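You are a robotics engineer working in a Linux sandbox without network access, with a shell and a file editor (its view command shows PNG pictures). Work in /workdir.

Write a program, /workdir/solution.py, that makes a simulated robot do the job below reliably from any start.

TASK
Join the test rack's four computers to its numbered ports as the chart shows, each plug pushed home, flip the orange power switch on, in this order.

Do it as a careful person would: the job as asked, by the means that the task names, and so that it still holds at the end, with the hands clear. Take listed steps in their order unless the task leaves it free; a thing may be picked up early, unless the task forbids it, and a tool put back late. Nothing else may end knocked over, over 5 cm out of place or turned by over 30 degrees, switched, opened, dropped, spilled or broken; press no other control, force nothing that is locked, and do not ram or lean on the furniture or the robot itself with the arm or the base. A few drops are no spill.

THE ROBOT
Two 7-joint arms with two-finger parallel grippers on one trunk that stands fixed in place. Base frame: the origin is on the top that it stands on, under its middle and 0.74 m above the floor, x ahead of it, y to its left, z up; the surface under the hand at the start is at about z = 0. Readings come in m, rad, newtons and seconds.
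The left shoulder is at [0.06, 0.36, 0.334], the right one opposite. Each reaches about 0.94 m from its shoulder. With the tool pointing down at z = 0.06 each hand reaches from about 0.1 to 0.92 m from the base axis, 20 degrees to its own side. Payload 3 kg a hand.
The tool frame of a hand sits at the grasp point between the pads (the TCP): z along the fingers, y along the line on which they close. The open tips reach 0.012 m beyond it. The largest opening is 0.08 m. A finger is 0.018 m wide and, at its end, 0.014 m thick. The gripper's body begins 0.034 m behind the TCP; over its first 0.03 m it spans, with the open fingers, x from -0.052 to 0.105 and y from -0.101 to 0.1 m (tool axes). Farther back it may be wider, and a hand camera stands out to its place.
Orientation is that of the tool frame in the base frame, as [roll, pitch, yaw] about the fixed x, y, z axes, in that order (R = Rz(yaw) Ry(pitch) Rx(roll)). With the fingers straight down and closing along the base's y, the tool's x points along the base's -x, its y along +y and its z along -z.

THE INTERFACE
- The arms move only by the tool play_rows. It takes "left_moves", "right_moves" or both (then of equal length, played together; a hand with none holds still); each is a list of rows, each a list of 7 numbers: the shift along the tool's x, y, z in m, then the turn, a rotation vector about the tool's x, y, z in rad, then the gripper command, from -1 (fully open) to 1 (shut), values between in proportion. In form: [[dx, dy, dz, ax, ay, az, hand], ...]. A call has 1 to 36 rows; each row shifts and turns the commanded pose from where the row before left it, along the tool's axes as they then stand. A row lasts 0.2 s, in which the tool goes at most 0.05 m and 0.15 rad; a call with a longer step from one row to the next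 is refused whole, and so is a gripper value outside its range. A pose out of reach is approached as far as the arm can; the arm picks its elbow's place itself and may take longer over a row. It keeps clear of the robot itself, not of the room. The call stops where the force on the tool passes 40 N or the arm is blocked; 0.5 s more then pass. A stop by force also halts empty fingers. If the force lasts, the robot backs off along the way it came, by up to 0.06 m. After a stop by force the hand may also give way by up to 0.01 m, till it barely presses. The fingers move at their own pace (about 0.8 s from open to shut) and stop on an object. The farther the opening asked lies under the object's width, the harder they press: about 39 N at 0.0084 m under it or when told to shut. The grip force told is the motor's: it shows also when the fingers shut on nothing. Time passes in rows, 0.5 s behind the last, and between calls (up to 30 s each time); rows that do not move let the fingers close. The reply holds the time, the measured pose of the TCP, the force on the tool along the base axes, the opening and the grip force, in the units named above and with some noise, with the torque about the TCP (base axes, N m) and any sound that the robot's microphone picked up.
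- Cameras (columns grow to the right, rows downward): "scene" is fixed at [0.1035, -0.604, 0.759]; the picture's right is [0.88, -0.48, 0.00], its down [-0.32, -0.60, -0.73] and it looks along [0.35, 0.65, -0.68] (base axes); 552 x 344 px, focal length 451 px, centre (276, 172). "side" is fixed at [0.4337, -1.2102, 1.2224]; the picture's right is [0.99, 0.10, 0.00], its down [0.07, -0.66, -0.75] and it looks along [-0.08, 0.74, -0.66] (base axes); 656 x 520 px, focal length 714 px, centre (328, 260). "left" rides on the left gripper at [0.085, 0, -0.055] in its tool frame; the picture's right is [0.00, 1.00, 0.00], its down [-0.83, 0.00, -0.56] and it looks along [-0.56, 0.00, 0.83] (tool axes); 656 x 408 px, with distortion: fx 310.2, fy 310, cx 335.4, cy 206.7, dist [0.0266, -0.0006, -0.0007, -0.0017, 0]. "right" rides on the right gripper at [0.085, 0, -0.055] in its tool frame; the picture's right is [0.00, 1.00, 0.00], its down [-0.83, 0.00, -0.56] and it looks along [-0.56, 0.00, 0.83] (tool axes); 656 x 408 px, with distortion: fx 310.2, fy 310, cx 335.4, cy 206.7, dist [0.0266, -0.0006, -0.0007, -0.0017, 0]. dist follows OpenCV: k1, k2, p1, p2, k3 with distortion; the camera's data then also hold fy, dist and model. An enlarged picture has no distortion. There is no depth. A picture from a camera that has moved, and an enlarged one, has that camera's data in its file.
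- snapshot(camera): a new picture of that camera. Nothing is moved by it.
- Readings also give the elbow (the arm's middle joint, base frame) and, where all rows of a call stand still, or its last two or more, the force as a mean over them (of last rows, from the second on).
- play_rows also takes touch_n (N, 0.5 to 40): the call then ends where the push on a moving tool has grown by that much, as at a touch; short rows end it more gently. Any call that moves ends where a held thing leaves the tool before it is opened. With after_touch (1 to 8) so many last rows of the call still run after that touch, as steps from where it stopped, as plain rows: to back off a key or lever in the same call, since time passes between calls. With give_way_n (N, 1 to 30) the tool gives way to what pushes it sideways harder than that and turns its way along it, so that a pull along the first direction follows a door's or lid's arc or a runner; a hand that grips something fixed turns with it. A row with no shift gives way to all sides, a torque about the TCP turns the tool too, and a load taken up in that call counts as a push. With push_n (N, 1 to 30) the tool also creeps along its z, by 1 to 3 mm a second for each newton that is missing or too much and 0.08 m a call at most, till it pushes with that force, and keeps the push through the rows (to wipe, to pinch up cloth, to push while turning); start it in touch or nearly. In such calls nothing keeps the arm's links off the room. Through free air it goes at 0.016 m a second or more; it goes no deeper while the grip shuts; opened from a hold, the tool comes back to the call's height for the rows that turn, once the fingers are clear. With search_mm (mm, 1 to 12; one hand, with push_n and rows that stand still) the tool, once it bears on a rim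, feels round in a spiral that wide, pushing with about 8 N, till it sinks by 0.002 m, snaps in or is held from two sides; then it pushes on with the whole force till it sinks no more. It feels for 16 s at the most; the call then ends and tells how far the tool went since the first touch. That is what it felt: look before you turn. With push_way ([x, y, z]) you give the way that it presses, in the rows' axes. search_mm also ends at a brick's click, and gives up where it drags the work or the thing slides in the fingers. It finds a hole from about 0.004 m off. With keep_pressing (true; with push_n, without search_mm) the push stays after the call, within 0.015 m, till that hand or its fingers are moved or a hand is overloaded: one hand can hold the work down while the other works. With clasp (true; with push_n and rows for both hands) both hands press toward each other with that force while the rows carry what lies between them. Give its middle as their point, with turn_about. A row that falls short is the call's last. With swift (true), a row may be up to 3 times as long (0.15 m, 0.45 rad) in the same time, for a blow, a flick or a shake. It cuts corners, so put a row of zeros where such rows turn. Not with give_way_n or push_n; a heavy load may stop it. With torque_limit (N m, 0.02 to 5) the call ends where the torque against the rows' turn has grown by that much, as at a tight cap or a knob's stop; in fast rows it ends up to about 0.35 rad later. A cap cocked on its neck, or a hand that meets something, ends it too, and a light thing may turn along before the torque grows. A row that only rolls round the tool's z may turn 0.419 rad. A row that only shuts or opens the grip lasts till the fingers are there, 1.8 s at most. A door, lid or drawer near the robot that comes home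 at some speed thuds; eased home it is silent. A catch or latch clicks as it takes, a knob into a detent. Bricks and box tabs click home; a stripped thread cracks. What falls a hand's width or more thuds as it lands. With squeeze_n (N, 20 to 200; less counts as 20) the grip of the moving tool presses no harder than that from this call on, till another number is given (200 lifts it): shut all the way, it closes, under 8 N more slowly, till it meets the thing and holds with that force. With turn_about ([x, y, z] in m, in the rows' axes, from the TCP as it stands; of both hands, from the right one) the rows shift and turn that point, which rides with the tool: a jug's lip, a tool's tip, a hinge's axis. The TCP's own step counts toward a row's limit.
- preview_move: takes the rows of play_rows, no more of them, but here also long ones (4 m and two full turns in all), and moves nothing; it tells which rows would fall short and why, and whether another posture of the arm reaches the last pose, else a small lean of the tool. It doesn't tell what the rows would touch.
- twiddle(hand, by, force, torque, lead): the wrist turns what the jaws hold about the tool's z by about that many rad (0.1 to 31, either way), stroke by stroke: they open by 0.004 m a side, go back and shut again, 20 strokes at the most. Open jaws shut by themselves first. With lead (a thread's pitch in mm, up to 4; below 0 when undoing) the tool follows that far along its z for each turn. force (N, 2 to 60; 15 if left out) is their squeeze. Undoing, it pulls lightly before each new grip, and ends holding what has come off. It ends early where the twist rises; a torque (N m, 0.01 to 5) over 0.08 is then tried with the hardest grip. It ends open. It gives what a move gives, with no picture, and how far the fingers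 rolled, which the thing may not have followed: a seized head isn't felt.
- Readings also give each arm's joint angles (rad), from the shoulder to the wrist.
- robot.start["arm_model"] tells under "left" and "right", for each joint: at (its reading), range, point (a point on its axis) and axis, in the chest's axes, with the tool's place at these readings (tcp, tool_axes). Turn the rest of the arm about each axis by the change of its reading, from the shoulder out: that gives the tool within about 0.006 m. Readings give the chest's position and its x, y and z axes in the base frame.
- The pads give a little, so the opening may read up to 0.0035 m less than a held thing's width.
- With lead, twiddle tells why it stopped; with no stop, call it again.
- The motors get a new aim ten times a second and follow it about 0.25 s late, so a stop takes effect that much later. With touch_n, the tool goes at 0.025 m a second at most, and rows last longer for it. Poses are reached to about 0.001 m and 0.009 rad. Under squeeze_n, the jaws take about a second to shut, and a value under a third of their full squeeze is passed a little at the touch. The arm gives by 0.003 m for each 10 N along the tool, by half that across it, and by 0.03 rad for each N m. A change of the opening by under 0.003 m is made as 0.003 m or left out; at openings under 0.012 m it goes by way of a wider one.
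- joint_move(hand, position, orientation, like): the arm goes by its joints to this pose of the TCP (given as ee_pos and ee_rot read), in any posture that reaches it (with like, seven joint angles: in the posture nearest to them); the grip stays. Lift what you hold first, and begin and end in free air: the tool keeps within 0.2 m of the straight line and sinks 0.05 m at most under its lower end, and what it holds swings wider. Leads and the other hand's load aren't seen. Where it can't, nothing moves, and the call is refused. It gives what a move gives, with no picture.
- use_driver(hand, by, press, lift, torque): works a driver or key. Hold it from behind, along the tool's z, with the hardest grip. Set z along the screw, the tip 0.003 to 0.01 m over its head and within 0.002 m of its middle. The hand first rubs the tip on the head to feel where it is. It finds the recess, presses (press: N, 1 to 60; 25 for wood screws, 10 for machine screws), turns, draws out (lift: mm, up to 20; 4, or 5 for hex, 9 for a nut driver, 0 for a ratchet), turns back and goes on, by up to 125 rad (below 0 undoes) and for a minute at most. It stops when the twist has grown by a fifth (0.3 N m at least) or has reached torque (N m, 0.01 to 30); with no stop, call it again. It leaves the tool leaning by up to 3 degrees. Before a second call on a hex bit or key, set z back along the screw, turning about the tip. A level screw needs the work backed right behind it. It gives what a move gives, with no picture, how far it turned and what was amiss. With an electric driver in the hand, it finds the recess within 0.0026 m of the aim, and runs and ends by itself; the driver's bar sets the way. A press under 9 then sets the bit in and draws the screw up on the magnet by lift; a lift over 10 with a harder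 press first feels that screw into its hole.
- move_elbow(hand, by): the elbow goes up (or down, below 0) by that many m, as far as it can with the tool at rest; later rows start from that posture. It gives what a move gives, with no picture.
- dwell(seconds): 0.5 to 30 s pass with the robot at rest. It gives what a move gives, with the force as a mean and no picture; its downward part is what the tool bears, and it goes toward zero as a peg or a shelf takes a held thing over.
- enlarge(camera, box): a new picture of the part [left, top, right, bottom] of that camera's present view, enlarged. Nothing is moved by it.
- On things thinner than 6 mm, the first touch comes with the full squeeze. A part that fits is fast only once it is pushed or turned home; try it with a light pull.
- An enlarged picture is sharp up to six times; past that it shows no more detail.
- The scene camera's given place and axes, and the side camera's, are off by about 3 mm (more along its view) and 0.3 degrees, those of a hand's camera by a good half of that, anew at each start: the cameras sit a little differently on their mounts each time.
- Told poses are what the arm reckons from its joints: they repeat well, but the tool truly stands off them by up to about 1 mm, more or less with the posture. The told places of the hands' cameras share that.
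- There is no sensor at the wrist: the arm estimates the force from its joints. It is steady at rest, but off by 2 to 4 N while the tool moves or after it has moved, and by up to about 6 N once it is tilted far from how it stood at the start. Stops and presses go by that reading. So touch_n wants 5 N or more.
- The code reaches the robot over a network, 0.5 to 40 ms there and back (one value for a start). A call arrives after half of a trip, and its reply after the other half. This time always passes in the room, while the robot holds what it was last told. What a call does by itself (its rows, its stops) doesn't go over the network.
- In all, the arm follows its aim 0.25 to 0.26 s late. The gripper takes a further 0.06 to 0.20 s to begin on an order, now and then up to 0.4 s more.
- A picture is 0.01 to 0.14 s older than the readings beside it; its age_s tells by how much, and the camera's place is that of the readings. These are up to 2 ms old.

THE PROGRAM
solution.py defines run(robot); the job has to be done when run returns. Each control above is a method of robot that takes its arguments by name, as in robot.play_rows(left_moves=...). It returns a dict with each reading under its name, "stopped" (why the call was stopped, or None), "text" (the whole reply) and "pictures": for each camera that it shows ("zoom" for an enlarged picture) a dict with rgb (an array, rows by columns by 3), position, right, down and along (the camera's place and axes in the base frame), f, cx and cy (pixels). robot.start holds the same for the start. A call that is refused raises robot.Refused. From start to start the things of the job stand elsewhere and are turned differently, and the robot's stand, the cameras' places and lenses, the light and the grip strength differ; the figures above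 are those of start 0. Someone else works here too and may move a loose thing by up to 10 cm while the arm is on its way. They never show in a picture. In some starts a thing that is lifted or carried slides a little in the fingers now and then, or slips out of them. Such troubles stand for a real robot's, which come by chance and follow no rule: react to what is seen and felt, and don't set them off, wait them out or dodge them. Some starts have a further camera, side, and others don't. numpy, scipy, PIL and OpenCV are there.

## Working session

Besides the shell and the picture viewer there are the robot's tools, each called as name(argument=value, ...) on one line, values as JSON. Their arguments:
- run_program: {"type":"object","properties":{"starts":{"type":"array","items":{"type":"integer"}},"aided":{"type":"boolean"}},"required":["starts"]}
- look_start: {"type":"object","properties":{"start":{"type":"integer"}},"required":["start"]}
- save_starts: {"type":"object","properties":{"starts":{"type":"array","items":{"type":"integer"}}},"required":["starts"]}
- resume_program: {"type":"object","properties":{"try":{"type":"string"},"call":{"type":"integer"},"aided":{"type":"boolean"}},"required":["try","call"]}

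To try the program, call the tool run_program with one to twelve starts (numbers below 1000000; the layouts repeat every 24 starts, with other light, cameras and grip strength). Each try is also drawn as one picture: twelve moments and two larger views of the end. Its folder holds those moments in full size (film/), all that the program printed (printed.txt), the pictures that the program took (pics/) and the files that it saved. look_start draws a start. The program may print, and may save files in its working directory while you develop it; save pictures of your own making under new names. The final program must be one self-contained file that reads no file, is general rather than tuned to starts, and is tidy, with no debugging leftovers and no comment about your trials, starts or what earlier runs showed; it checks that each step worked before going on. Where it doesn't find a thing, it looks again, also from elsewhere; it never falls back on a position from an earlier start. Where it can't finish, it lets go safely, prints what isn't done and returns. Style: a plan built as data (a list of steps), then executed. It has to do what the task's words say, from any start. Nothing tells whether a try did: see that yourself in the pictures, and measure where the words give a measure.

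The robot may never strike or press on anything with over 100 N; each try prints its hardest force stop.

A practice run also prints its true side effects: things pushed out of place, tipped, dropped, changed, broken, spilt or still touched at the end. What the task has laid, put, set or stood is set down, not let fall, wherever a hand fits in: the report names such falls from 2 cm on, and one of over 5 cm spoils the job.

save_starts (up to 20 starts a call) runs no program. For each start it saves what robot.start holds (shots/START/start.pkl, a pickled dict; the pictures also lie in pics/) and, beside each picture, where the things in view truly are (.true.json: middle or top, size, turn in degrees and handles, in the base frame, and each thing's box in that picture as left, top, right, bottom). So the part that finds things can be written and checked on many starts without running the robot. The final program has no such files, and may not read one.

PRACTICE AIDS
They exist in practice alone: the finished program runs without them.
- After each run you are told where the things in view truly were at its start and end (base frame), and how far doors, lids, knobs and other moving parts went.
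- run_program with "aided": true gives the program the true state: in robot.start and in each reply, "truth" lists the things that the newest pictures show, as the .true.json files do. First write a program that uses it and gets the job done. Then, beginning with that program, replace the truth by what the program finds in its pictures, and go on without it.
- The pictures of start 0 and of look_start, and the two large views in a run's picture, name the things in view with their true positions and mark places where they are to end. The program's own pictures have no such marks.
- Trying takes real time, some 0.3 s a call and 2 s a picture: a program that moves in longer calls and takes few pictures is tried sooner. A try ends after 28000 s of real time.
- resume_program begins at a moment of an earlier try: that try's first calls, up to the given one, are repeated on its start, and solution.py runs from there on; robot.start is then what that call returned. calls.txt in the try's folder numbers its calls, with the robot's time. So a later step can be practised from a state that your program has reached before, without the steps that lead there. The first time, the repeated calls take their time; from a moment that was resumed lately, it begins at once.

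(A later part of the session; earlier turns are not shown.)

View /workdir/tmp/a.png

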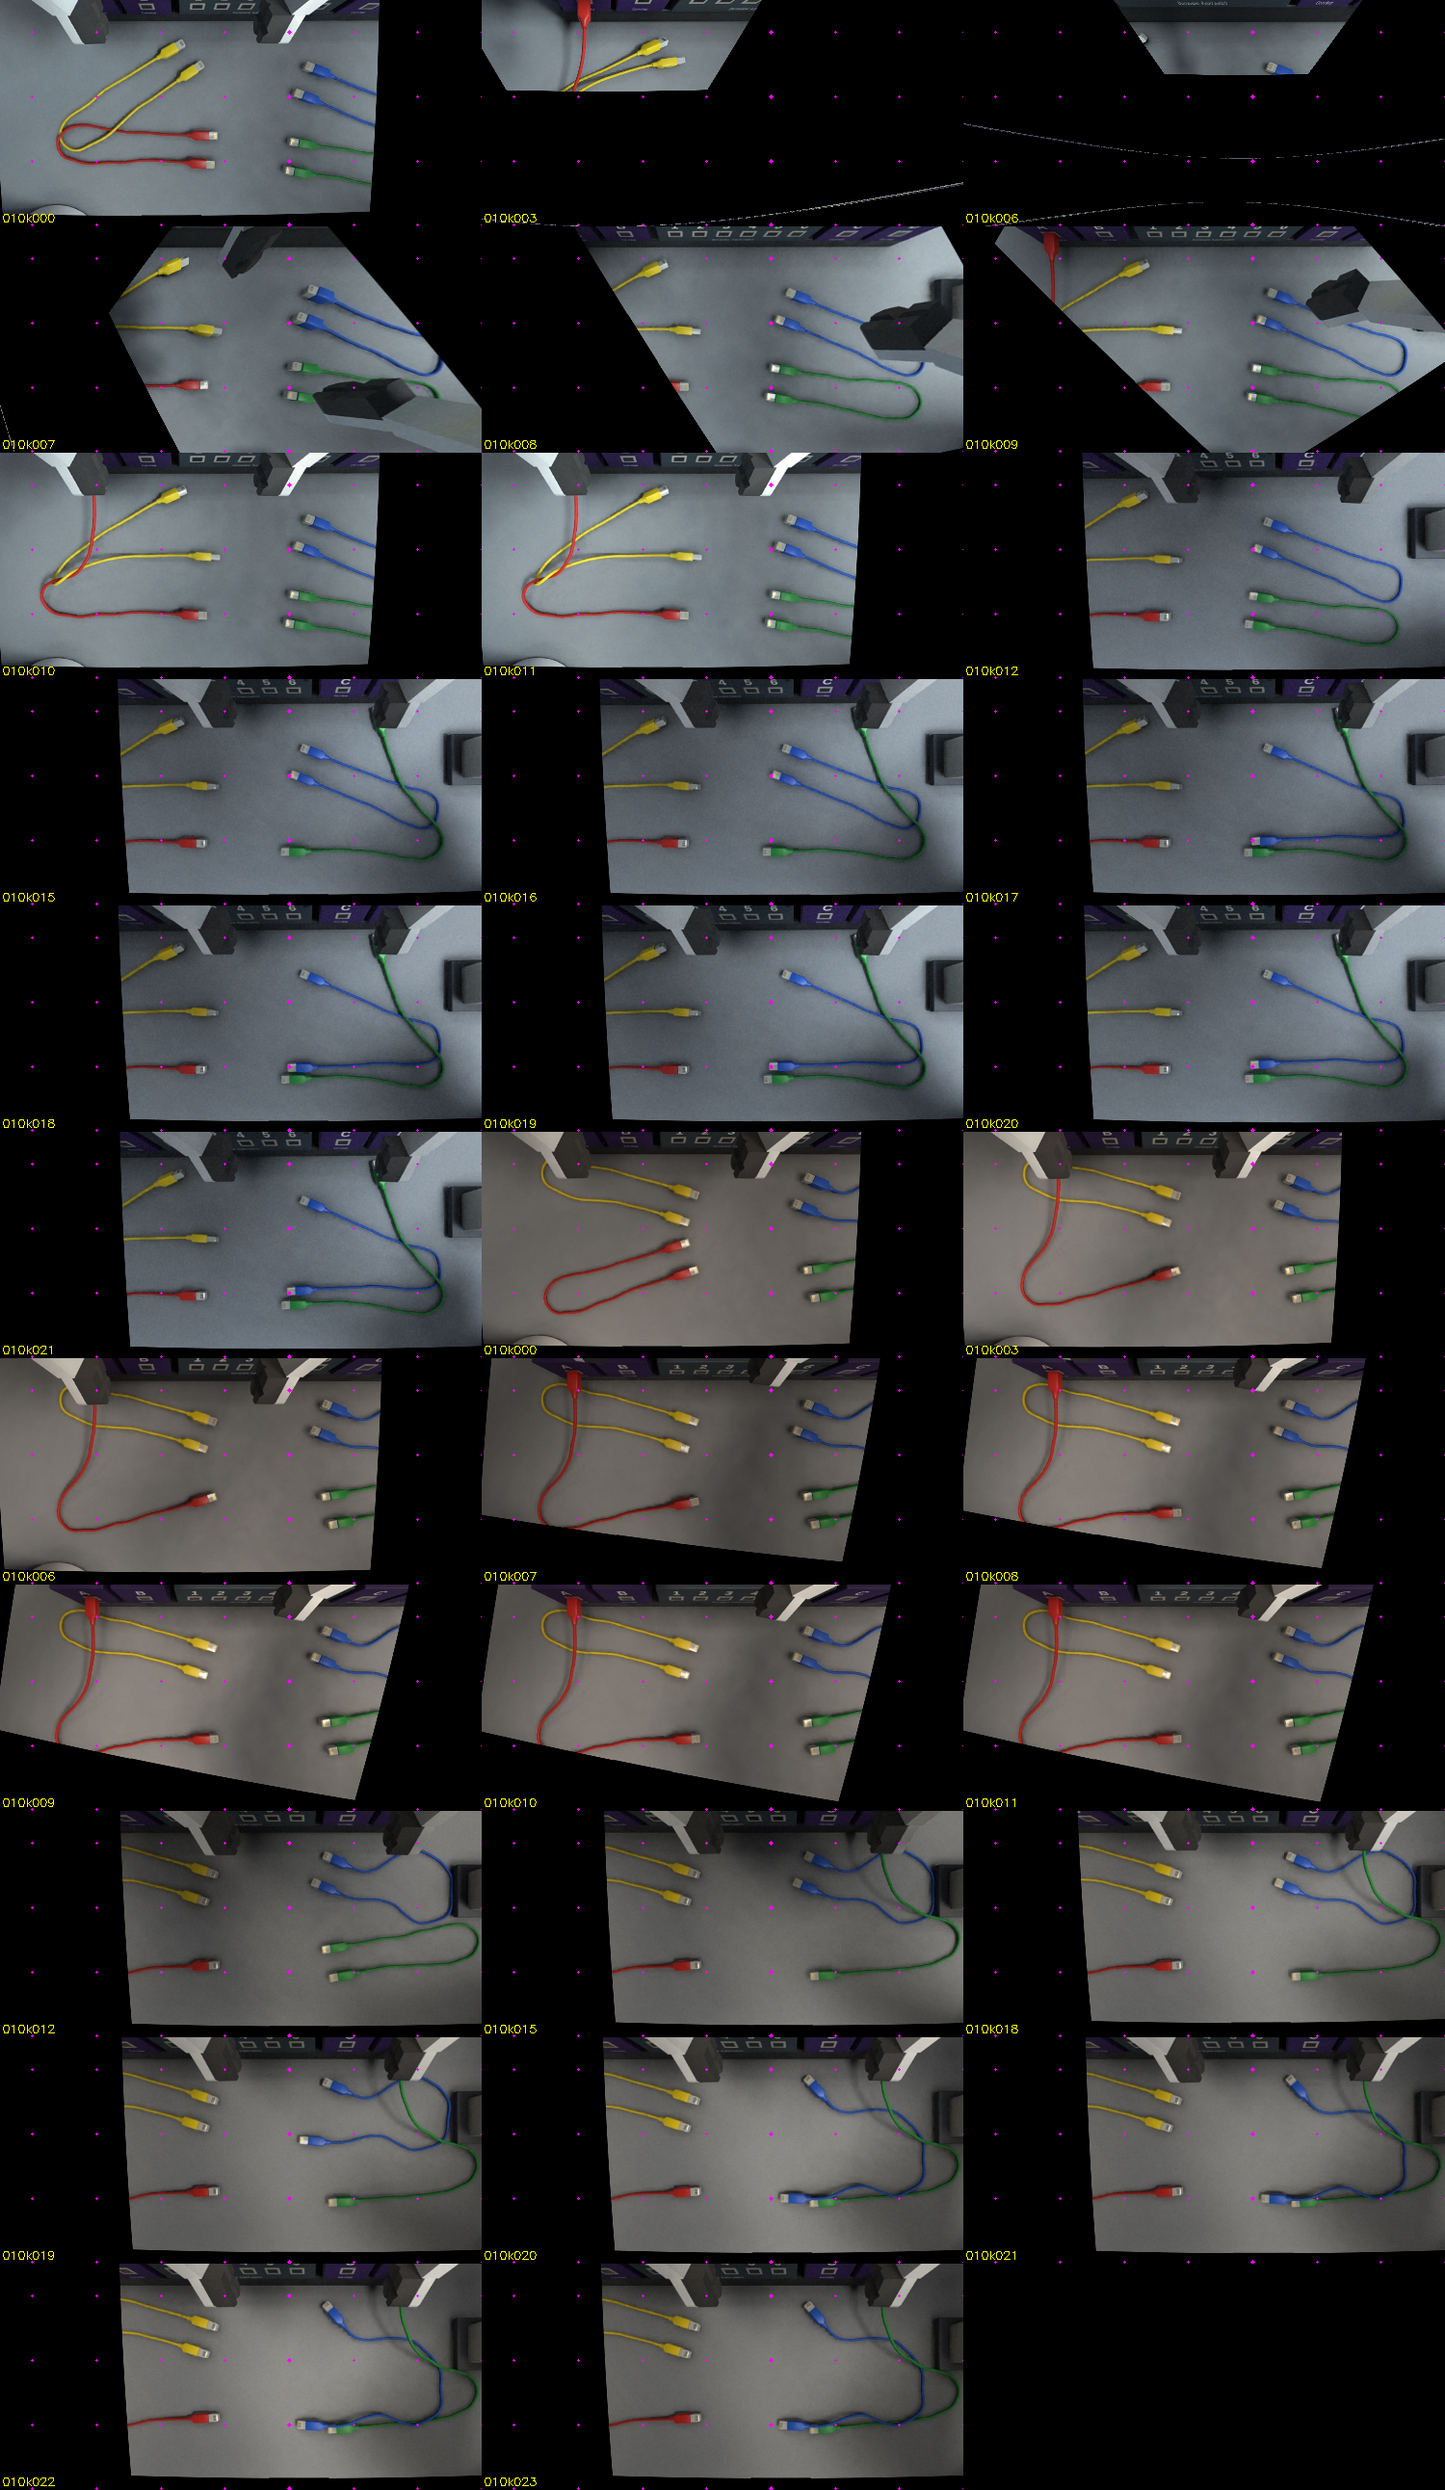

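```bash
cd /workdir; ls; ls dev runs; cat dev/lib0.py; echo ------; cat dev/e8.py
```

```text
dev
pics
runs
shots
solution.py
start0
tmp
dev:
cam.py
e1.py
e2.py
e3.py
e4.py
e5.py
e6.py
e7.py
e8.py
lib0.py
m1.py
m2.py
m3.py
m4.py
m5.py
mont.py
top.py

runs:
003_start0
004_start0
005_start0
006_start0
007_start0
008_start0
009_start22
010_start0
010_start1
import numpy as np, pickle, time
from scipy.spatial.transform import Rotation as Rot

def tool_R(heading, tilt=0.0, roll=0.0):
    base = np.array([[-1.,0,0],[0,1,0],[0,0,-1]])
    return Rot.from_euler('z', heading).as_matrix() @ Rot.from_euler('x', roll).as_matrix() @ Rot.from_euler('y', -tilt).as_matrix() @ base
def extra(r):
    return [l for l in r['text'].split('\n') if not l.startswith(('left_','right_','time','chest','left joints','right joints'))]
class Arm:
    def __init__(s, rig, side):
        s.rig, s.side, s.grip = rig, side, -1.0
        s.sync()
    def sync(s): s.cp, s.cR = s.p, s.R
    @property
    def p(s): return np.array(s.rig.last[s.side+'_ee_pos'])
    @property
    def R(s): return Rot.from_euler('xyz', s.rig.last[s.side+'_ee_rot']).as_matrix()
    @property
    def F(s): return np.array(s.rig.last[s.side+'_contact_force'])
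    @property
    def w(s): return s.rig.last[s.side+'_width']
    def rows(s, way, step=0.04, turn=0.13, grip=None):
        p, R = s.cp, s.cR
        if grip is not None: s.grip = grip
        out = []
        for q, Q in way:
            q = np.array(q, float); Q = R if Q is None else Q
            rv = Rot.from_matrix(R.T @ Q).as_rotvec()
            n = max(1, int(np.ceil(max(np.linalg.norm(q-p)/step, np.linalg.norm(rv)/turn))))
            d = (q-p)/n; dR = Rot.from_rotvec(rv/n).as_matrix()
            for i in range(n):
                out.append([*map(float, R.T@d), *map(float, rv/n), float(s.grip)])
                R = R @ dR
            p = q
        s.cp, s.cR = p, R
        return out
    def show(s, tag, r):
        e = Rot.from_matrix(s.cR @ s.R.T).as_rotvec()
        print(s.side[0], tag, np.round(s.p,4), 'err', np.round((s.p-s.cp)*1000,1), 'rot', np.round(e,3), 'F', s.F, 'w', s.w, 't', r['time'], r['stopped'] or '', extra(r) or '')
    def play(s, rows, tag='play', **kw):
        for i in range(0, len(rows), 36):
            r = s.rig.call('play_rows', **{s.side+'_moves': rows[i:i+36]}, **kw)
            if r['stopped']: break
        s.show(tag, r)
        if r['stopped'] or 'push_n' in kw: s.sync()
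        return r
    def go(s, p, R=None, step=0.04, turn=0.13, grip=None, **kw):
        return s.play(s.rows([(p, R)], step, turn, grip), 'go', **kw)
    def path(s, way, step=0.04, turn=0.13, grip=None, **kw):
        return s.play(s.rows(way, step, turn, grip), 'path', **kw)
    def still(s, n=2, grip=None, **kw):
        if grip is not None: s.grip=grip
        return s.play([[0]*6+[s.grip]]*n, 'still', **kw)

class Rig:
    def __init__(s, robot):
        s.robot, s.last, s.n = robot, dict(robot.start), 0
        s.L, s.Rr = Arm(s,'left'), Arm(s,'right')
    def call(s, name, **kw):
        r = getattr(s.robot, name)(**kw)
        s.last.update(r)
        return r
    def snap(s, cam, tag=None):
        r = s.call('snapshot', camera=cam); p = r['pictures'][cam]
        s.keep(p, tag or cam); return p
    def zoom(s, cam, box, tag=None):
        r = s.call('enlarge', camera=cam, box=[int(b) for b in box]); p = r['pictures']['zoom']
        s.keep(p, tag or 'zoom'); return p
    def keep(s, p, tag):
        d = {k:v for k,v in s.last.items() if k not in('pictures',)}
        pickle.dump({'pic':p,'state':d}, open(f'k{s.n:03d}_{tag}.pkl','wb')); s.n+=1
def proj(p, X):
    d = np.array(X)-p['position']; z = d@p['along']
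    return np.array([p['cx']+p['f']*(d@p['right'])/z, p['cy']+p['f']*(d@p['down'])/z])
def zat(g, cam, X, w, tag='zoom'):
    p = g.snap(cam); u = proj(p, X); h = w*408/656
    u[0]=np.clip(u[0],w/2,656-w/2); u[1]=np.clip(u[1],h/2,408-h/2)
    return g.zoom(cam,[u[0]-w/2,u[1]-h/2,u[0]+w/2,u[1]+h/2],tag)
def gw(w): return 1-w/0.04
def tplugs(g,name=''):
    T=[t for t in g.last['truth'] if t['name'].endswith(name+' plug')]
    for t in T: print('   ',t['name'],t['centre'],t['yaw'],t['tilt'],t['foot_top_z'])
    return T
------
TILT=0.14
JY=dict(zip('AB123456CD',np.array([215,146,80,48,16,-16,-48,-80,-146,-215])*1e-3))
class W: pass
def look(g,A,name):
    s=1 if A.side=='left' else -1
    y=W.yc+0.1*s
    A.path([([A.cp[0],A.cp[1],max(A.cp[2],0.1)],None),([W.fx-0.085,y,0.2],tool_R(0,-0.55))],grip=-1)
    g.snap(A.side,'top'); print('elbow',g.last[A.side+'_elbow'])
    T=[t for t in tplugs(g,name) if t['centre'][2]<0.03]
    return sorted(T,key=lambda t:-t['centre'][0])
def head(t): return (np.radians(t['yaw']+90)+np.pi)%(2*np.pi)-np.pi
def ok(t):
    h=head(t); return t['centre'][0]+max(0.101*abs(np.sin(h))+0.018*np.cos(h),0.045*np.cos(h)+0.025*abs(np.sin(h)))<W.fx-0.006
def pick(g,A,t):
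    h=head(t); c=np.array(t['centre']); d=np.array([np.cos(h),np.sin(h),0])
    p=c-0.002*d; p[2]=0.0135
    A.path([(p+[0,0,0.1],tool_R(h,TILT)),(p+[0,0,0.02],None)],grip=gw(0.028))
    A.go(p,tool_R(h,TILT),step=0.005,touch_n=10); A.sync()
    A.still(1,grip=1); print('elbow',g.last[A.side+'_elbow'])
    A.go(p+[0,0,0.056],None,step=0.02)
def insert(g,A,j):
    y=W.yc+JY[j]; z=0.048+0.0075
    A.path([([W.fx-0.05,y,0.07],tool_R(0,TILT)),([W.fx-0.031,y,z],None)],step=0.02)
    zat(g,A.side,A.p+[0.02,0,-0.005],130); tplugs(g,W.name)
    r=A.go([W.fx-0.005,y,z],None,step=0.002)
    if 'snap' not in r['text']:
        A.go([W.fx-0.027,y,z],None)
        r=A.still(3,push_n=20,search_mm=4,push_way=list(map(float,A.R.T@[1,0,0])))
    A.go(A.p,None)
    A.still(1,grip=gw(0.02))
    A.go(A.p+[-0.0,0,0.06])
def rake(g,A,T):
    a,b=[np.array(t['centre']) for t in T]; h=head(T[1]); d=np.array([np.cos(h),np.sin(h),0])
    p=b-0.02*d+[0.02,0,0]; p[2]=0.0155; tilt=0.25
    A.path([(p+[0,0,0.1],tool_R(0,tilt)),(p+[0,0,0.02],None)],grip=1)
    A.go(p,None,step=0.005,touch_n=10); A.sync()
    A.go([W.fx-0.115,p[1],p[2]],None,step=0.01)
def tow(g,A,t,T):
    pick(g,A,t); s=1 if A.side=='left' else -1
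    p=np.array([0.2,A.cp[1],0.1]); R=tool_R(-s*np.pi/2,TILT)
    A.go(A.cp+[0,0,0.03]); A.go(p,R,step=0.02); A.go([p[0],p[1],0.015],R,step=0.01)
    A.still(1,grip=gw(0.024))
def park(A):
    s=1 if A.side=='left' else -1
    A.path([([A.cp[0],A.cp[1],max(A.cp[2],0.15)],None),([0.45,W.yc+0.33 if s>0 else W.yc-0.42,0.25],tool_R(0))])
def run(robot):
    g = Rig(robot); L, R = g.L, g.Rr
    sw=[t for t in robot.start['truth'] if 'switch' in t['name']][0]['centre']
    W.fx=sw[0]-0.021; W.yc=sw[1]+0.0865
    for A in (L,R): A.go([min(A.p[0],0.45),A.p[1],A.p[2]],tool_R(0))
    park(R)
    for name,A,c,j in [('red',L,'A','5'),('yellow',L,'B','1'),('green',R,'D','3'),('blue',R,'C','6')]:
        W.name=name; print('=====',name)
        if name=='green': park(L)
        for k in range(4):
            T=look(g,A,name)
            if len(T)<2: break
            if ok(T[0]): pick(g,A,T[0]); insert(g,A,c); break
            if ok(T[1]): tow(g,A,T[1],T)
            else: rake(g,A,T)
        T=look(g,A,name)
        if len(T)==1 and ok(T[0]): pick(g,A,T[0]); insert(g,A,j)
        else: print('CANNOT',name)
        if name=='yellow': look(g,A,name)
    look(g,R,'')
```

```bash
cd /workdir; cut -c1-260 runs/010_start0/printed.txt | head -120
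```

```text
l go [0.4501 0.2929 0.3941] err [ 0.1 -0.7 -0.4] rot [-0.     0.005  0.001] F [0.7 1.2 1.4] w 0.08 t 1.1  
r go [ 0.4498 -0.2102  0.3501] err [-0.2 -0.1  0.5] rot [-0.002  0.002  0.001] F [ 1.1 -1.  -0.8] w 0.08 t 2.3  
r path [ 0.4496 -0.355   0.2502] err [-0.4 -0.5  0.2] rot [-0.004 -0.003 -0.002] F [ 2.5 -1.1  2.3] w 0.08 t 4.0  
===== red
l path [0.3299 0.1653 0.1999] err [-0.1 -0.2 -0.1] rot [-0.    -0.003 -0.001] F [1.1 1.8 0.1] w 0.08 t 6.3  
elbow [0.089, 0.333, 0.6581]
    red plug [0.197, 0.14, 0.006] 176.0 90 [0.0, 0.012]
    red plug [0.24, 0.135, 0.006] 179.0 90 [0.0, 0.012]
l path [0.2407 0.1359 0.0337] err [ 0.7 -1.1  0.2] rot [0.003 0.002 0.003] F [0.6 0.6 0.3] w 0.0283 t 10.5  
l go [0.2401 0.1364 0.0138] err [ 0.1 -0.6  0.3] rot [0.002 0.002 0.002] F [0.4 0.2 0.3] w 0.0283 t 12.0  
l still [0.2406 0.137  0.0149] err [0.5 0.6 1.1] rot [0. 0. 0.] F [0.9 2.  2.6] w 0.0131 t 13.9  
elbow [0.27, 0.2872, 0.5728]
l go [0.2405 0.1373 0.0687] err [ 0.5  0.3 -0.8] rot [ 0.001 -0.    -0.   ] F [0.9 1.  0.8] w 0.0131 t 15.8  
l path [0.3847 0.2811 0.0549] err [ 0.7  0.6 -0.6] rot [-0.002  0.     0.   ] F [ 0.6 -0.6  0.9] w 0.0131 t 19.3  
    red plug [0.2, 0.157, 0.006] -178.0 90 [0.0, 0.012]
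    red plug [0.386, 0.281, 0.047] -90.0 90 [0.041, 0.053]
l go [0.4035 0.2811 0.0559] err [-6.5  0.6  0.4] rot [-0.004 -0.007 -0.002] F [-23.6   3.3   7.4] w 0.0131 t 22.5  ['heard: snap']
l go [0.4034 0.2812 0.0558] err [-0.1  0.1 -0.1] rot [ 0.001 -0.     0.001] F [-4.6 -0.3  4.2] w 0.0131 t 23.2  
l still [0.4033 0.2812 0.0557] err [-0.2  0.1 -0.2] rot [-0.002  0.001  0.   ] F [-0.1  0.9  0.7] w 0.0202 t 24.6  
l go [0.4039 0.2816 0.115 ] err [ 0.6  0.4 -0.7] rot [-0.004  0.003 -0.001] F [-0.5  2.7  0.5] w 0.0202 t 25.5  
l path [0.3894 0.2577 0.1312] err [ 59.4  92.2 -68.8] rot [0.002 0.557 0.001] F [0.3 1.2 0.7] w 0.0796 t 27.7  ['left hand out of reach, approached as far as the arm can: row 3 (row 3: joint 5, 6 at its end (1 is at the shoulder); short by 0.022 m and 0.087 ra
elbow [0.2211, 0.3461, 0.6179]
    red plug [0.2, 0.157, 0.006] -178.0 90 [0.0, 0.012]
    red plug [0.405, 0.281, 0.048] -90.0 90 [0.042, 0.054]
l path [0.3397 0.251  0.0241] err [139.8  92.   -9.4] rot [-0.029  0.414 -0.375] F [1.5 0.9 2.8] w 0.0279 t 31.0 stopped in row 12 (left hand): the force on the tool passed its limit at 40 N (the readings are from after the stop); the commanded pose is now the
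l go [0.2577 0.1978 0.0196] err [57.8 38.8  6.1] rot [-0.013  0.164 -0.147] F [-1.9  1.8  5.7] w 0.0279 t 35.9 stopped in row 22 (left hand): the force on the tool changed by as much as was asked; the commanded pose now lies on the row's line, as far along as 
l still [0.2586 0.1974 0.0175] err [ 0.9 -0.4 -2.1] rot [ 0.    -0.003  0.002] F [0.7 1.9 1.3] w 0.0 t 37.0  ['stops so far: 1, the hardest at 40 N']
elbow [0.042, 0.1551, 0.5881]
l go [0.2003 0.1593 0.0676] err [ 0.4  0.3 -1.9] rot [ 0.    -0.003  0.   ] F [0.5 0.2 0.4] w 0.0 t 38.6  ['stops so far: 1, the hardest at 40 N']
l path [0.3844 0.0172 0.0536] err [ 0.4 -0.3 -1.9] rot [ 0.004 -0.006  0.007] F [1.4 0.8 0.1] w 0.0 t 41.7  ['stops so far: 1, the hardest at 40 N']
    red plug [0.2, 0.152, 0.006] -178.0 90 [0.0, 0.012]
    red plug [0.404, 0.281, 0.047] -90.0 92 [0.041, 0.054]
l go [0.4049 0.0171 0.0535] err [-5.1 -0.4 -2. ] rot [ 0.    -0.014  0.009] F [-13.6   2.5   3.3] w 0.0 t 44.9  ['stops so far: 1, the hardest at 40 N']
l go [0.3893 0.0172 0.0533] err [ 1.3 -0.3 -2.2] rot [ 0.004 -0.004  0.007] F [0.9 1.4 0.4] w 0.0 t 45.8  ['stops so far: 1, the hardest at 40 N']
l still [0.4049 0.0255 0.0595] err [16.9  8.   4. ] rot [-0.011 -0.016  0.007] F [-8.4  0.9 -6.7] w 0.0 t 61.1  ['the left tool went since the first touch: [0.0, 0.0083, 0.006]', 'stops so far: 1, the hardest at 40 N']
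l go [0.405  0.0254 0.0599] err [ 0.1 -0.1  0.4] rot [-0.001 -0.002 -0.   ] F [-10.5   1.5  -7.1] w 0.0 t 61.9  ['stops so far: 1, the hardest at 40 N']
l still [0.4049 0.0254 0.0597] err [ 0.  -0.1  0.2] rot [-0.004 -0.003 -0.   ] F [-0.7  0.4  0.1] w 0.02 t 63.2  ['stops so far: 1, the hardest at 40 N']
l go [0.4047 0.0271 0.0769] err [ -0.2   1.7 -42.8] rot [ 0.01   0.019 -0.003] F [0.  0.  0.1] w 0.02 t 64.2 stopped in row 2 (left hand): the force on the tool passed its limit at 40 N (the readings are from after the stop); the commanded pose is now the meas
===== yellow
l path [0.4041 0.0276 0.0904] err [  74.1 -137.9 -109.6] rot [0.008 0.704 0.004] F [0.6 1.6 1. ] w 0.08 t 65.4  ['left hand out of reach, approached as far as the arm can: row 1 (row 1: joint 5, 6 at its end (1 is at the shoulder); short by 0.01 m and 0.0 rad)
elbow [0.2261, 0.1869, 0.5552]
    yellow plug [0.284, 0.133, 0.007] 143.0 90 [0.0, 0.014]
    yellow plug [0.38, 0.181, 0.009] -157.0 90 [0.0, 0.018]
l path [0.3973 0.0326 0.0802] err [ 112.1 -102.    46.7] rot [-0.017  0.148 -1.953] F [ 0.9 -0.2  0. ] w 0.0278 t 66.9 stopped in row 4 (left hand): the force on the tool passed its limit at 53 N (the readings are from after the stop); the commanded pose is no
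l go [0.3314 0.0913 0.0439] err [ 46.2 -43.3  30.4] rot [-0.021  0.066 -0.81 ] F [0.5 1.2 0.3] w 0.0278 t 71.8 stopped in row 22 (left hand): the force on the tool changed by as much as was asked; the commanded pose now lies on the row's line, as far along as 
l still [0.3316 0.0915 0.0438] err [ 0.2  0.2 -0.1] rot [-0.     0.    -0.002] F [0.5 1.2 0.4] w 0.0 t 72.7  ['stops so far: 3, the hardest at 53 N']
elbow [0.235, 0.2338, 0.579]
l go [0.2854 0.1355 0.0692] err [ 0.2  0.9 -0.3] rot [ 0.001  0.002 -0.002] F [0.  1.2 0.7] w 0.0 t 74.0  ['stops so far: 3, the hardest at 53 N']
l go [0.2845 0.1353 0.0993] err [-0.7  0.7 -0.2] rot [-0.     0.003 -0.   ] F [0.6 0.  0. ] w 0.0 t 74.8  ['stops so far: 3, the hardest at 53 N']
l go [0.1996 0.1358 0.0998] err [-0.4  1.2 -0.2] rot [-0.002 -0.002 -0.002] F [-0.3  0.8 -0.1] w 0.0 t 76.3  ['stops so far: 3, the hardest at 53 N']
l go [0.1993 0.1351 0.0255] err [-0.7  0.5 10.5] rot [-0.002 -0.004 -0.003] F [0.5 1.2 0.7] w 0.0 t 78.7 stopped in row 9 (left hand): the force on the tool passed its limit at 40 N (the readings are from after the stop); the commanded pose is now the measured
l still [0.1992 0.1351 0.0253] err [-0.1  0.  -0.2] rot [0. 0. 0.] F [0.8 1.2 0.4] w 0.0241 t 79.8  ['stops so far: 4, the hardest at 53 N']
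l path [0.2396 0.1444 0.1305] err [-90.4 -21.1 -69.5] rot [0.376 0.387 1.04 ] F [0.6 1.2 0.1] w 0.0798 t 82.5  ['left hand out of reach, approached as far as the arm can: row 7 (row 7: joint 5, 6 at its end (1 is at the shoulder); short by 0.013 m and 0.14 rad
elbow [0.2018, 0.31, 0.6241]
    yellow plug [0.284, 0.133, 0.007] 143.0 90 [0.0, 0.014]
    yellow plug [0.38, 0.181, 0.009] -157.0 90 [0.0, 0.018]
l path [0.2063 0.1218 0.0419] err [-78.9 -12.8   8.4] rot [0.342 0.364 0.918] F [0.  1.1 1.4] w 0.0281 t 87.7  ['left hand out of reach, approached as far as the arm can: row 18 (row 18: joint 1, 4, 7 at its end (1 is at the shoulder); short by 0.005 m and 0.1
l go [0.208  0.1172 0.033 ] err [-77.2 -17.4  19.5] rot [0.34  0.362 0.916] F [-1.   0.4  3.6] w 0.0279 t 89.1 stopped in row 5 (left hand): the force on the tool changed by as much as was asked; the commanded pose now lies on the row's line, as far along as t
l still [0.208  0.1173 0.033 ] err [0.  0.1 0. ] rot [0. 0. 0.] F [-0.5  1.2  0.7] w 0.0 t 90.2  ['stops so far: 4, the hardest at 53 N']
elbow [-0.183, 0.1949, 0.4781]
l go [0.2851 0.1356 0.0697] err [-0.1  1.   0.2] rot [ 0.    -0.     0.002] F [0.5 1.  0.6] w 0.0 t 91.8  ['stops so far: 4, the hardest at 53 N']
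l go [0.2854 0.1356 0.0987] err [ 0.2  1.  -0.8] rot [-0.002  0.    -0.   ] F [-0.3  0.7  1.2] w 0.0 t 92.5  ['stops so far: 4, the hardest at 53 N']
l go [0.2573 0.1361 0.0985] err [57.3  1.5 -1.5] rot [0.152 0.318 1.01 ] F [0.4 1.7 0.6] w 0.0 t 94.0  ['left hand out of reach, approached as far as the arm can: row 5 (row 5: joint 1, 4 at its end (1 is at the shoulder); short by 0.004 m and 0.07 rad)', 'sto
l go [0.2716 0.1147 0.025 ] err [ 71.6 -19.9  10. ] rot [0.152 0.32  1.01 ] F [-8.   3.3 26.6] w 0.0 t 96.7  ['stops so far: 4, the hardest at 53 N']
l still [0.2718 0.1145 0.0248] err [ 71.8 -20.1   9.8] rot [0.15  0.321 1.01 ] F [0.9 0.9 1.2] w 0.0241 t 98.4  ['stops so far: 4, the hardest at 53 N']
l path [0.3278 0.0737 0.2363] err [ -2.2 -91.8  36.3] rot [0.147 0.316 1.01 ] F [0.8 0.9 0.1] w 0.0797 t 104.1  ['stops so far: 4, the hardest at 53 N']
elbow [-0.021, 0.2639, 0.6359]
    yellow plug [0.288, 0.132, 0.007] 147.0 90 [0.0, 0.014]
    yellow plug [0.381, 0.181, 0.009] -156.0 90 [0.0, 0.018]
l path [0.3124 0.0456 0.0645] err [ 23.3 -88.1  31. ] rot [0.15  0.319 1.013] F [0.5 0.6 1.3] w 0.0278 t 108.7  ['stops so far: 4, the hardest at 53 N']
l go [0.3169 0.0397 0.0459] err [ 27.8 -94.   32.4] rot [0.148 0.318 1.01 ] F [0.5 1.  1.5] w 0.0278 t 110.2  ['stops so far: 4, the hardest at 53 N']
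l still [0.3158 0.0401 0.0448] err [-1.1  0.4 -1.1] rot [ 0.    -0.     0.002] F [1.  1.3 1.4] w 0.0 t 112.1  ['stops so far: 4, the hardest at 53 N']
elbow [0.2431, 0.2611, 0.586]
l go [0.2881 0.1348 0.0685] err [-1.   1.1 -1. ] rot [0.    0.002 0.   ] F [0.9 1.4 0.1] w 0.0 t 113.9  ['stops so far: 4, the hardest at 53 N']
l go [0.2888 0.1348 0.0982] err [-0.3  1.1 -1.3] rot [0. 0. 0.] F [-0.4  0.4  1.6] w 0.0 t 115.0  ['stops so far: 4, the hardest at 53 N']
l go [0.2444 0.1342 0.0977] err [44.4  0.5 -2.3] rot [0.028 0.19  0.79 ] F [0.8 0.5 0.4] w 0.0 t 117.0  ['left hand out of reach, approached as far as the arm can: row 7 (row 7: joint 3, 4 at its end (1 is at the shoulder); short by 0.004 m and 0.07 rad)', 'st
l go [0.257  0.1253 0.0151] err [57.  -8.4  0.1] rot [0.03  0.183 0.791] F [0.4 0.1 8.1] w 0.0 t 119.3  ['stops so far: 4, the hardest at 53 N']
l still [0.2583 0.1233 0.0175] err [ 58.3 -10.4   2.5] rot [0.029 0.185 0.792] F [ 5.  -4.3  9.2] w 0.0229 t 120.9  ['stops so far: 4, the hardest at 53 N']
l path [0.341  0.0745 0.2204] err [ 11.  -91.   20.4] rot [0.028 0.187 0.788] F [ 1.3  2.4 -0.8] w 0.08 t 125.5  ['stops so far: 4, the hardest at 53 N']
elbow [-0.0562, 0.14, 0.546]
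    yellow plug [0.288, 0.132, 0.007] 148.0 90 [0.0, 0.014]
    yellow plug [0.381, 0.181, 0.009] -156.0 90 [0.0, 0.018]
l path [0.3155 0.0645 0.0476] err [ 26.4 -69.2  14.1] rot [0.03  0.187 0.792] F [1.  0.8 1.5] w 0.0283 t 130.9  ['stops so far: 4, the hardest at 53 N']
l go [0.3192 0.0623 0.0299] err [ 30.1 -71.4  16.4] rot [0.03  0.194 0.789] F [ 0.7  0.8 -0.2] w 0.0283 t 132.8 stopped in row 5 (left hand): the force on the tool changed by as much as was asked; the commanded pose now lies on the row's line, as far along as 
l still [0.3188 0.0628 0.0303] err [-0.4  0.5  0.4] rot [-0.004 -0.006  0.   ] F [0.6 1.  0.5] w 0.0 t 133.9  ['stops so far: 4, the hardest at 53 N']
elbow [0.231, 0.271, 0.598]
l go [0.2898 0.1341 0.0701] err [0.7 0.4 0.6] rot [-0.002 -0.006  0.   ] F [-0.1  0.6  0.1] w 0.0 t 135.8  ['stops so far: 4, the hardest at 53 N']
l go [0.2896 0.1341 0.1001] err [0.5 0.4 0.6] rot [-0.002 -0.006 -0.002] F [1.4 1.2 0.5] w 0.0 t 138.0  ['stops so far: 4, the hardest at 53 N']
l go [0.2093 0.1325 0.0995] err [ 9.3 -1.2 -0.5] rot [-0.009  0.009  0.109] F [0.9 1.9 0.7] w 0.0 t 140.7  ['left hand out of reach, approached as far as the arm can: row 11 (row 11: joint 4 at its end (1 is at the shoulder); short by 0.006 m and 0.087 rad)', 
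l go [0.2098 0.133  0.0254] err [ 9.8 -0.7 10.4] rot [-0.009  0.009  0.111] F [0.9 0.8 2. ] w 0.0 t 143.1 stopped in row 9 (left hand): the force on the tool passed its limit at 40 N (the readings are from after the stop); the commanded pose is now the measure
l still [0.2098 0.133  0.0254] err [0. 0. 0.] rot [-0.    -0.002  0.   ] F [-0.1  1.2  0.5] w 0.0241 t 144.4  ['stops so far: 5, the hardest at 53 N']
l path [0.3297 0.1647 0.2002] err [-0.3 -0.8  0.2] rot [-0.003  0.002  0.003] F [1.3 1.9 0.6] w 0.08 t 148.3  ['stops so far: 5, the hardest at 53 N']
elbow [0.0009, 0.1462, 0.5741]
    yellow plug [0.288, 0.132, 0.007] 148.0 90 [0.0, 0.014]
    yellow plug [0.381, 0.181, 0.009] -156.0 90 [0.0, 0.018]
CANNOT yellow
l path [0.3296 0.1647 0.2002] err [-0.4 -0.8  0.2] rot [-0.003  0.002  0.001] F [0.6 1.6 0.2] w 0.08 t 149.2  ['stops so far: 5, the hardest at 53 N']
elbow [0.001, 0.1458, 0.5729]
    yellow plug [0.288, 0.132, 0.007] 148.0 90 [0.0, 0.014]
    yellow plug [0.381, 0.181, 0.009] -156.0 90 [0.0, 0.018]
===== green
l path [0.4496 0.3951 0.2503] err [-0.4 -0.4  0.3] rot [ 0.006 -0.003 -0.   ] F [1.2 0.5 0. ] w 0.08 t 151.4  ['stops so far: 5, the hardest at 53 N']
r path [ 0.3286 -0.0345  0.2006] err [-1.4  0.   0.6] rot [-0.001 -0.    -0.001] F [ 2.4 -2.3 -0.1] w 0.08 t 154.1  ['stops so far: 5, the hardest at 53 N']
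elbow [0.1381, -0.2971, 0.6449]
    green plug [0.184, -0.013, 0.006] -9.0 90 [0.0, 0.012]
    green plug [0.227, -0.021, 0.006] -9.0 90 [0.0, 0.012]
r path [ 0.2257 -0.0234  0.0349] err [-1.  -0.4  1.4] rot [-0.002 -0.001 -0.   ] F [ 2.1 -2.2  0. ] w 0.0285 t 157.5  ['stops so far: 5, the hardest at 53 N']
r go [ 0.2262 -0.0231  0.0149] err [-0.5 -0.1  1.4] rot [-0.003 -0.001  0.002] F [ 1.5 -1.4  1. ] w 0.0285 t 159.0  ['stops so far: 5, the hardest at 53 N']
r still [ 0.2262 -0.0232  0.0149] err [ 0.  -0.1  0. ] rot [0. 0. 0.] F [ 1.3 -1.3  1.1] w 0.0131 t 160.1  ['stops so far: 5, the hardest at 53 N']
elbow [0.1651, -0.1942, 0.5949]
r go [ 0.2264 -0.0224  0.069 ] err [-0.3  0.6 -0.5] rot [0.001 0.001 0.   ] F [-0.7 -1.6 -0.5] w 0.0133 t 161.3  ['stops so far: 5, the hardest at 53 N']
r path [ 0.3835 -0.1483  0.0547] err [-0.5  1.2 -0.8] rot [ 0.002  0.001 -0.002] F [-0.4 -3.   2.2] w 0.0126 t 164.4  ['stops so far: 5, the hardest at 53 N']
    green plug [0.184, -0.013, 0.006] -9.0 90 [0.0, 0.012]
    green plug [0.387, -0.149, 0.038] -90.0 111 [0.024, 0.052]
r go [ 0.4018 -0.1491  0.0517] err [-8.2  0.4 -3.8] rot [ 0.009 -0.018 -0.011] F [-26.   -0.6  -3.2] w 0.0127 t 167.6  ['stops so far: 5, the hardest at 53 N']
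r go [ 0.3878 -0.1491  0.0553] err [-0.2  0.4 -0.2] rot [ 0.002  0.002 -0.001] F [ 2.4 -2.5  0.9] w 0.0127 t 168.3  ['stops so far: 5, the hardest at 53 N']
r still [ 0.4038 -0.1503  0.0539] err [15.8 -0.8 -1.6] rot [ 0.02  -0.034 -0.013] F [-0.8 -1.9  1.1] w 0.0127 t 177.7 stopped in row 3 (right hand): it sank and bears again, or is held from two sides; the commanded pose is now the measured one ['the right tool
r go [ 0.4038 -0.1503  0.0539] err [0. 0. 0.] rot [0. 0. 0.] F [-0.2 -2.2  1.1] w 0.0127 t 178.4  ['stops so far: 5, the hardest at 53 N']
r still [ 0.4038 -0.1503  0.0538] err [ 0.   0.  -0.1] rot [0. 0. 0.] F [ 0.4 -2.   0.6] w 0.0198 t 179.8  ['stops so far: 5, the hardest at 53 N']
r go [ 0.4037 -0.1506  0.1147] err [-0.1 -0.3  0.9] rot [0. 0. 0.] F [ 0.6 -3.  -2.3] w 0.0198 t 180.8  ['stops so far: 5, the hardest at 53 N']
```

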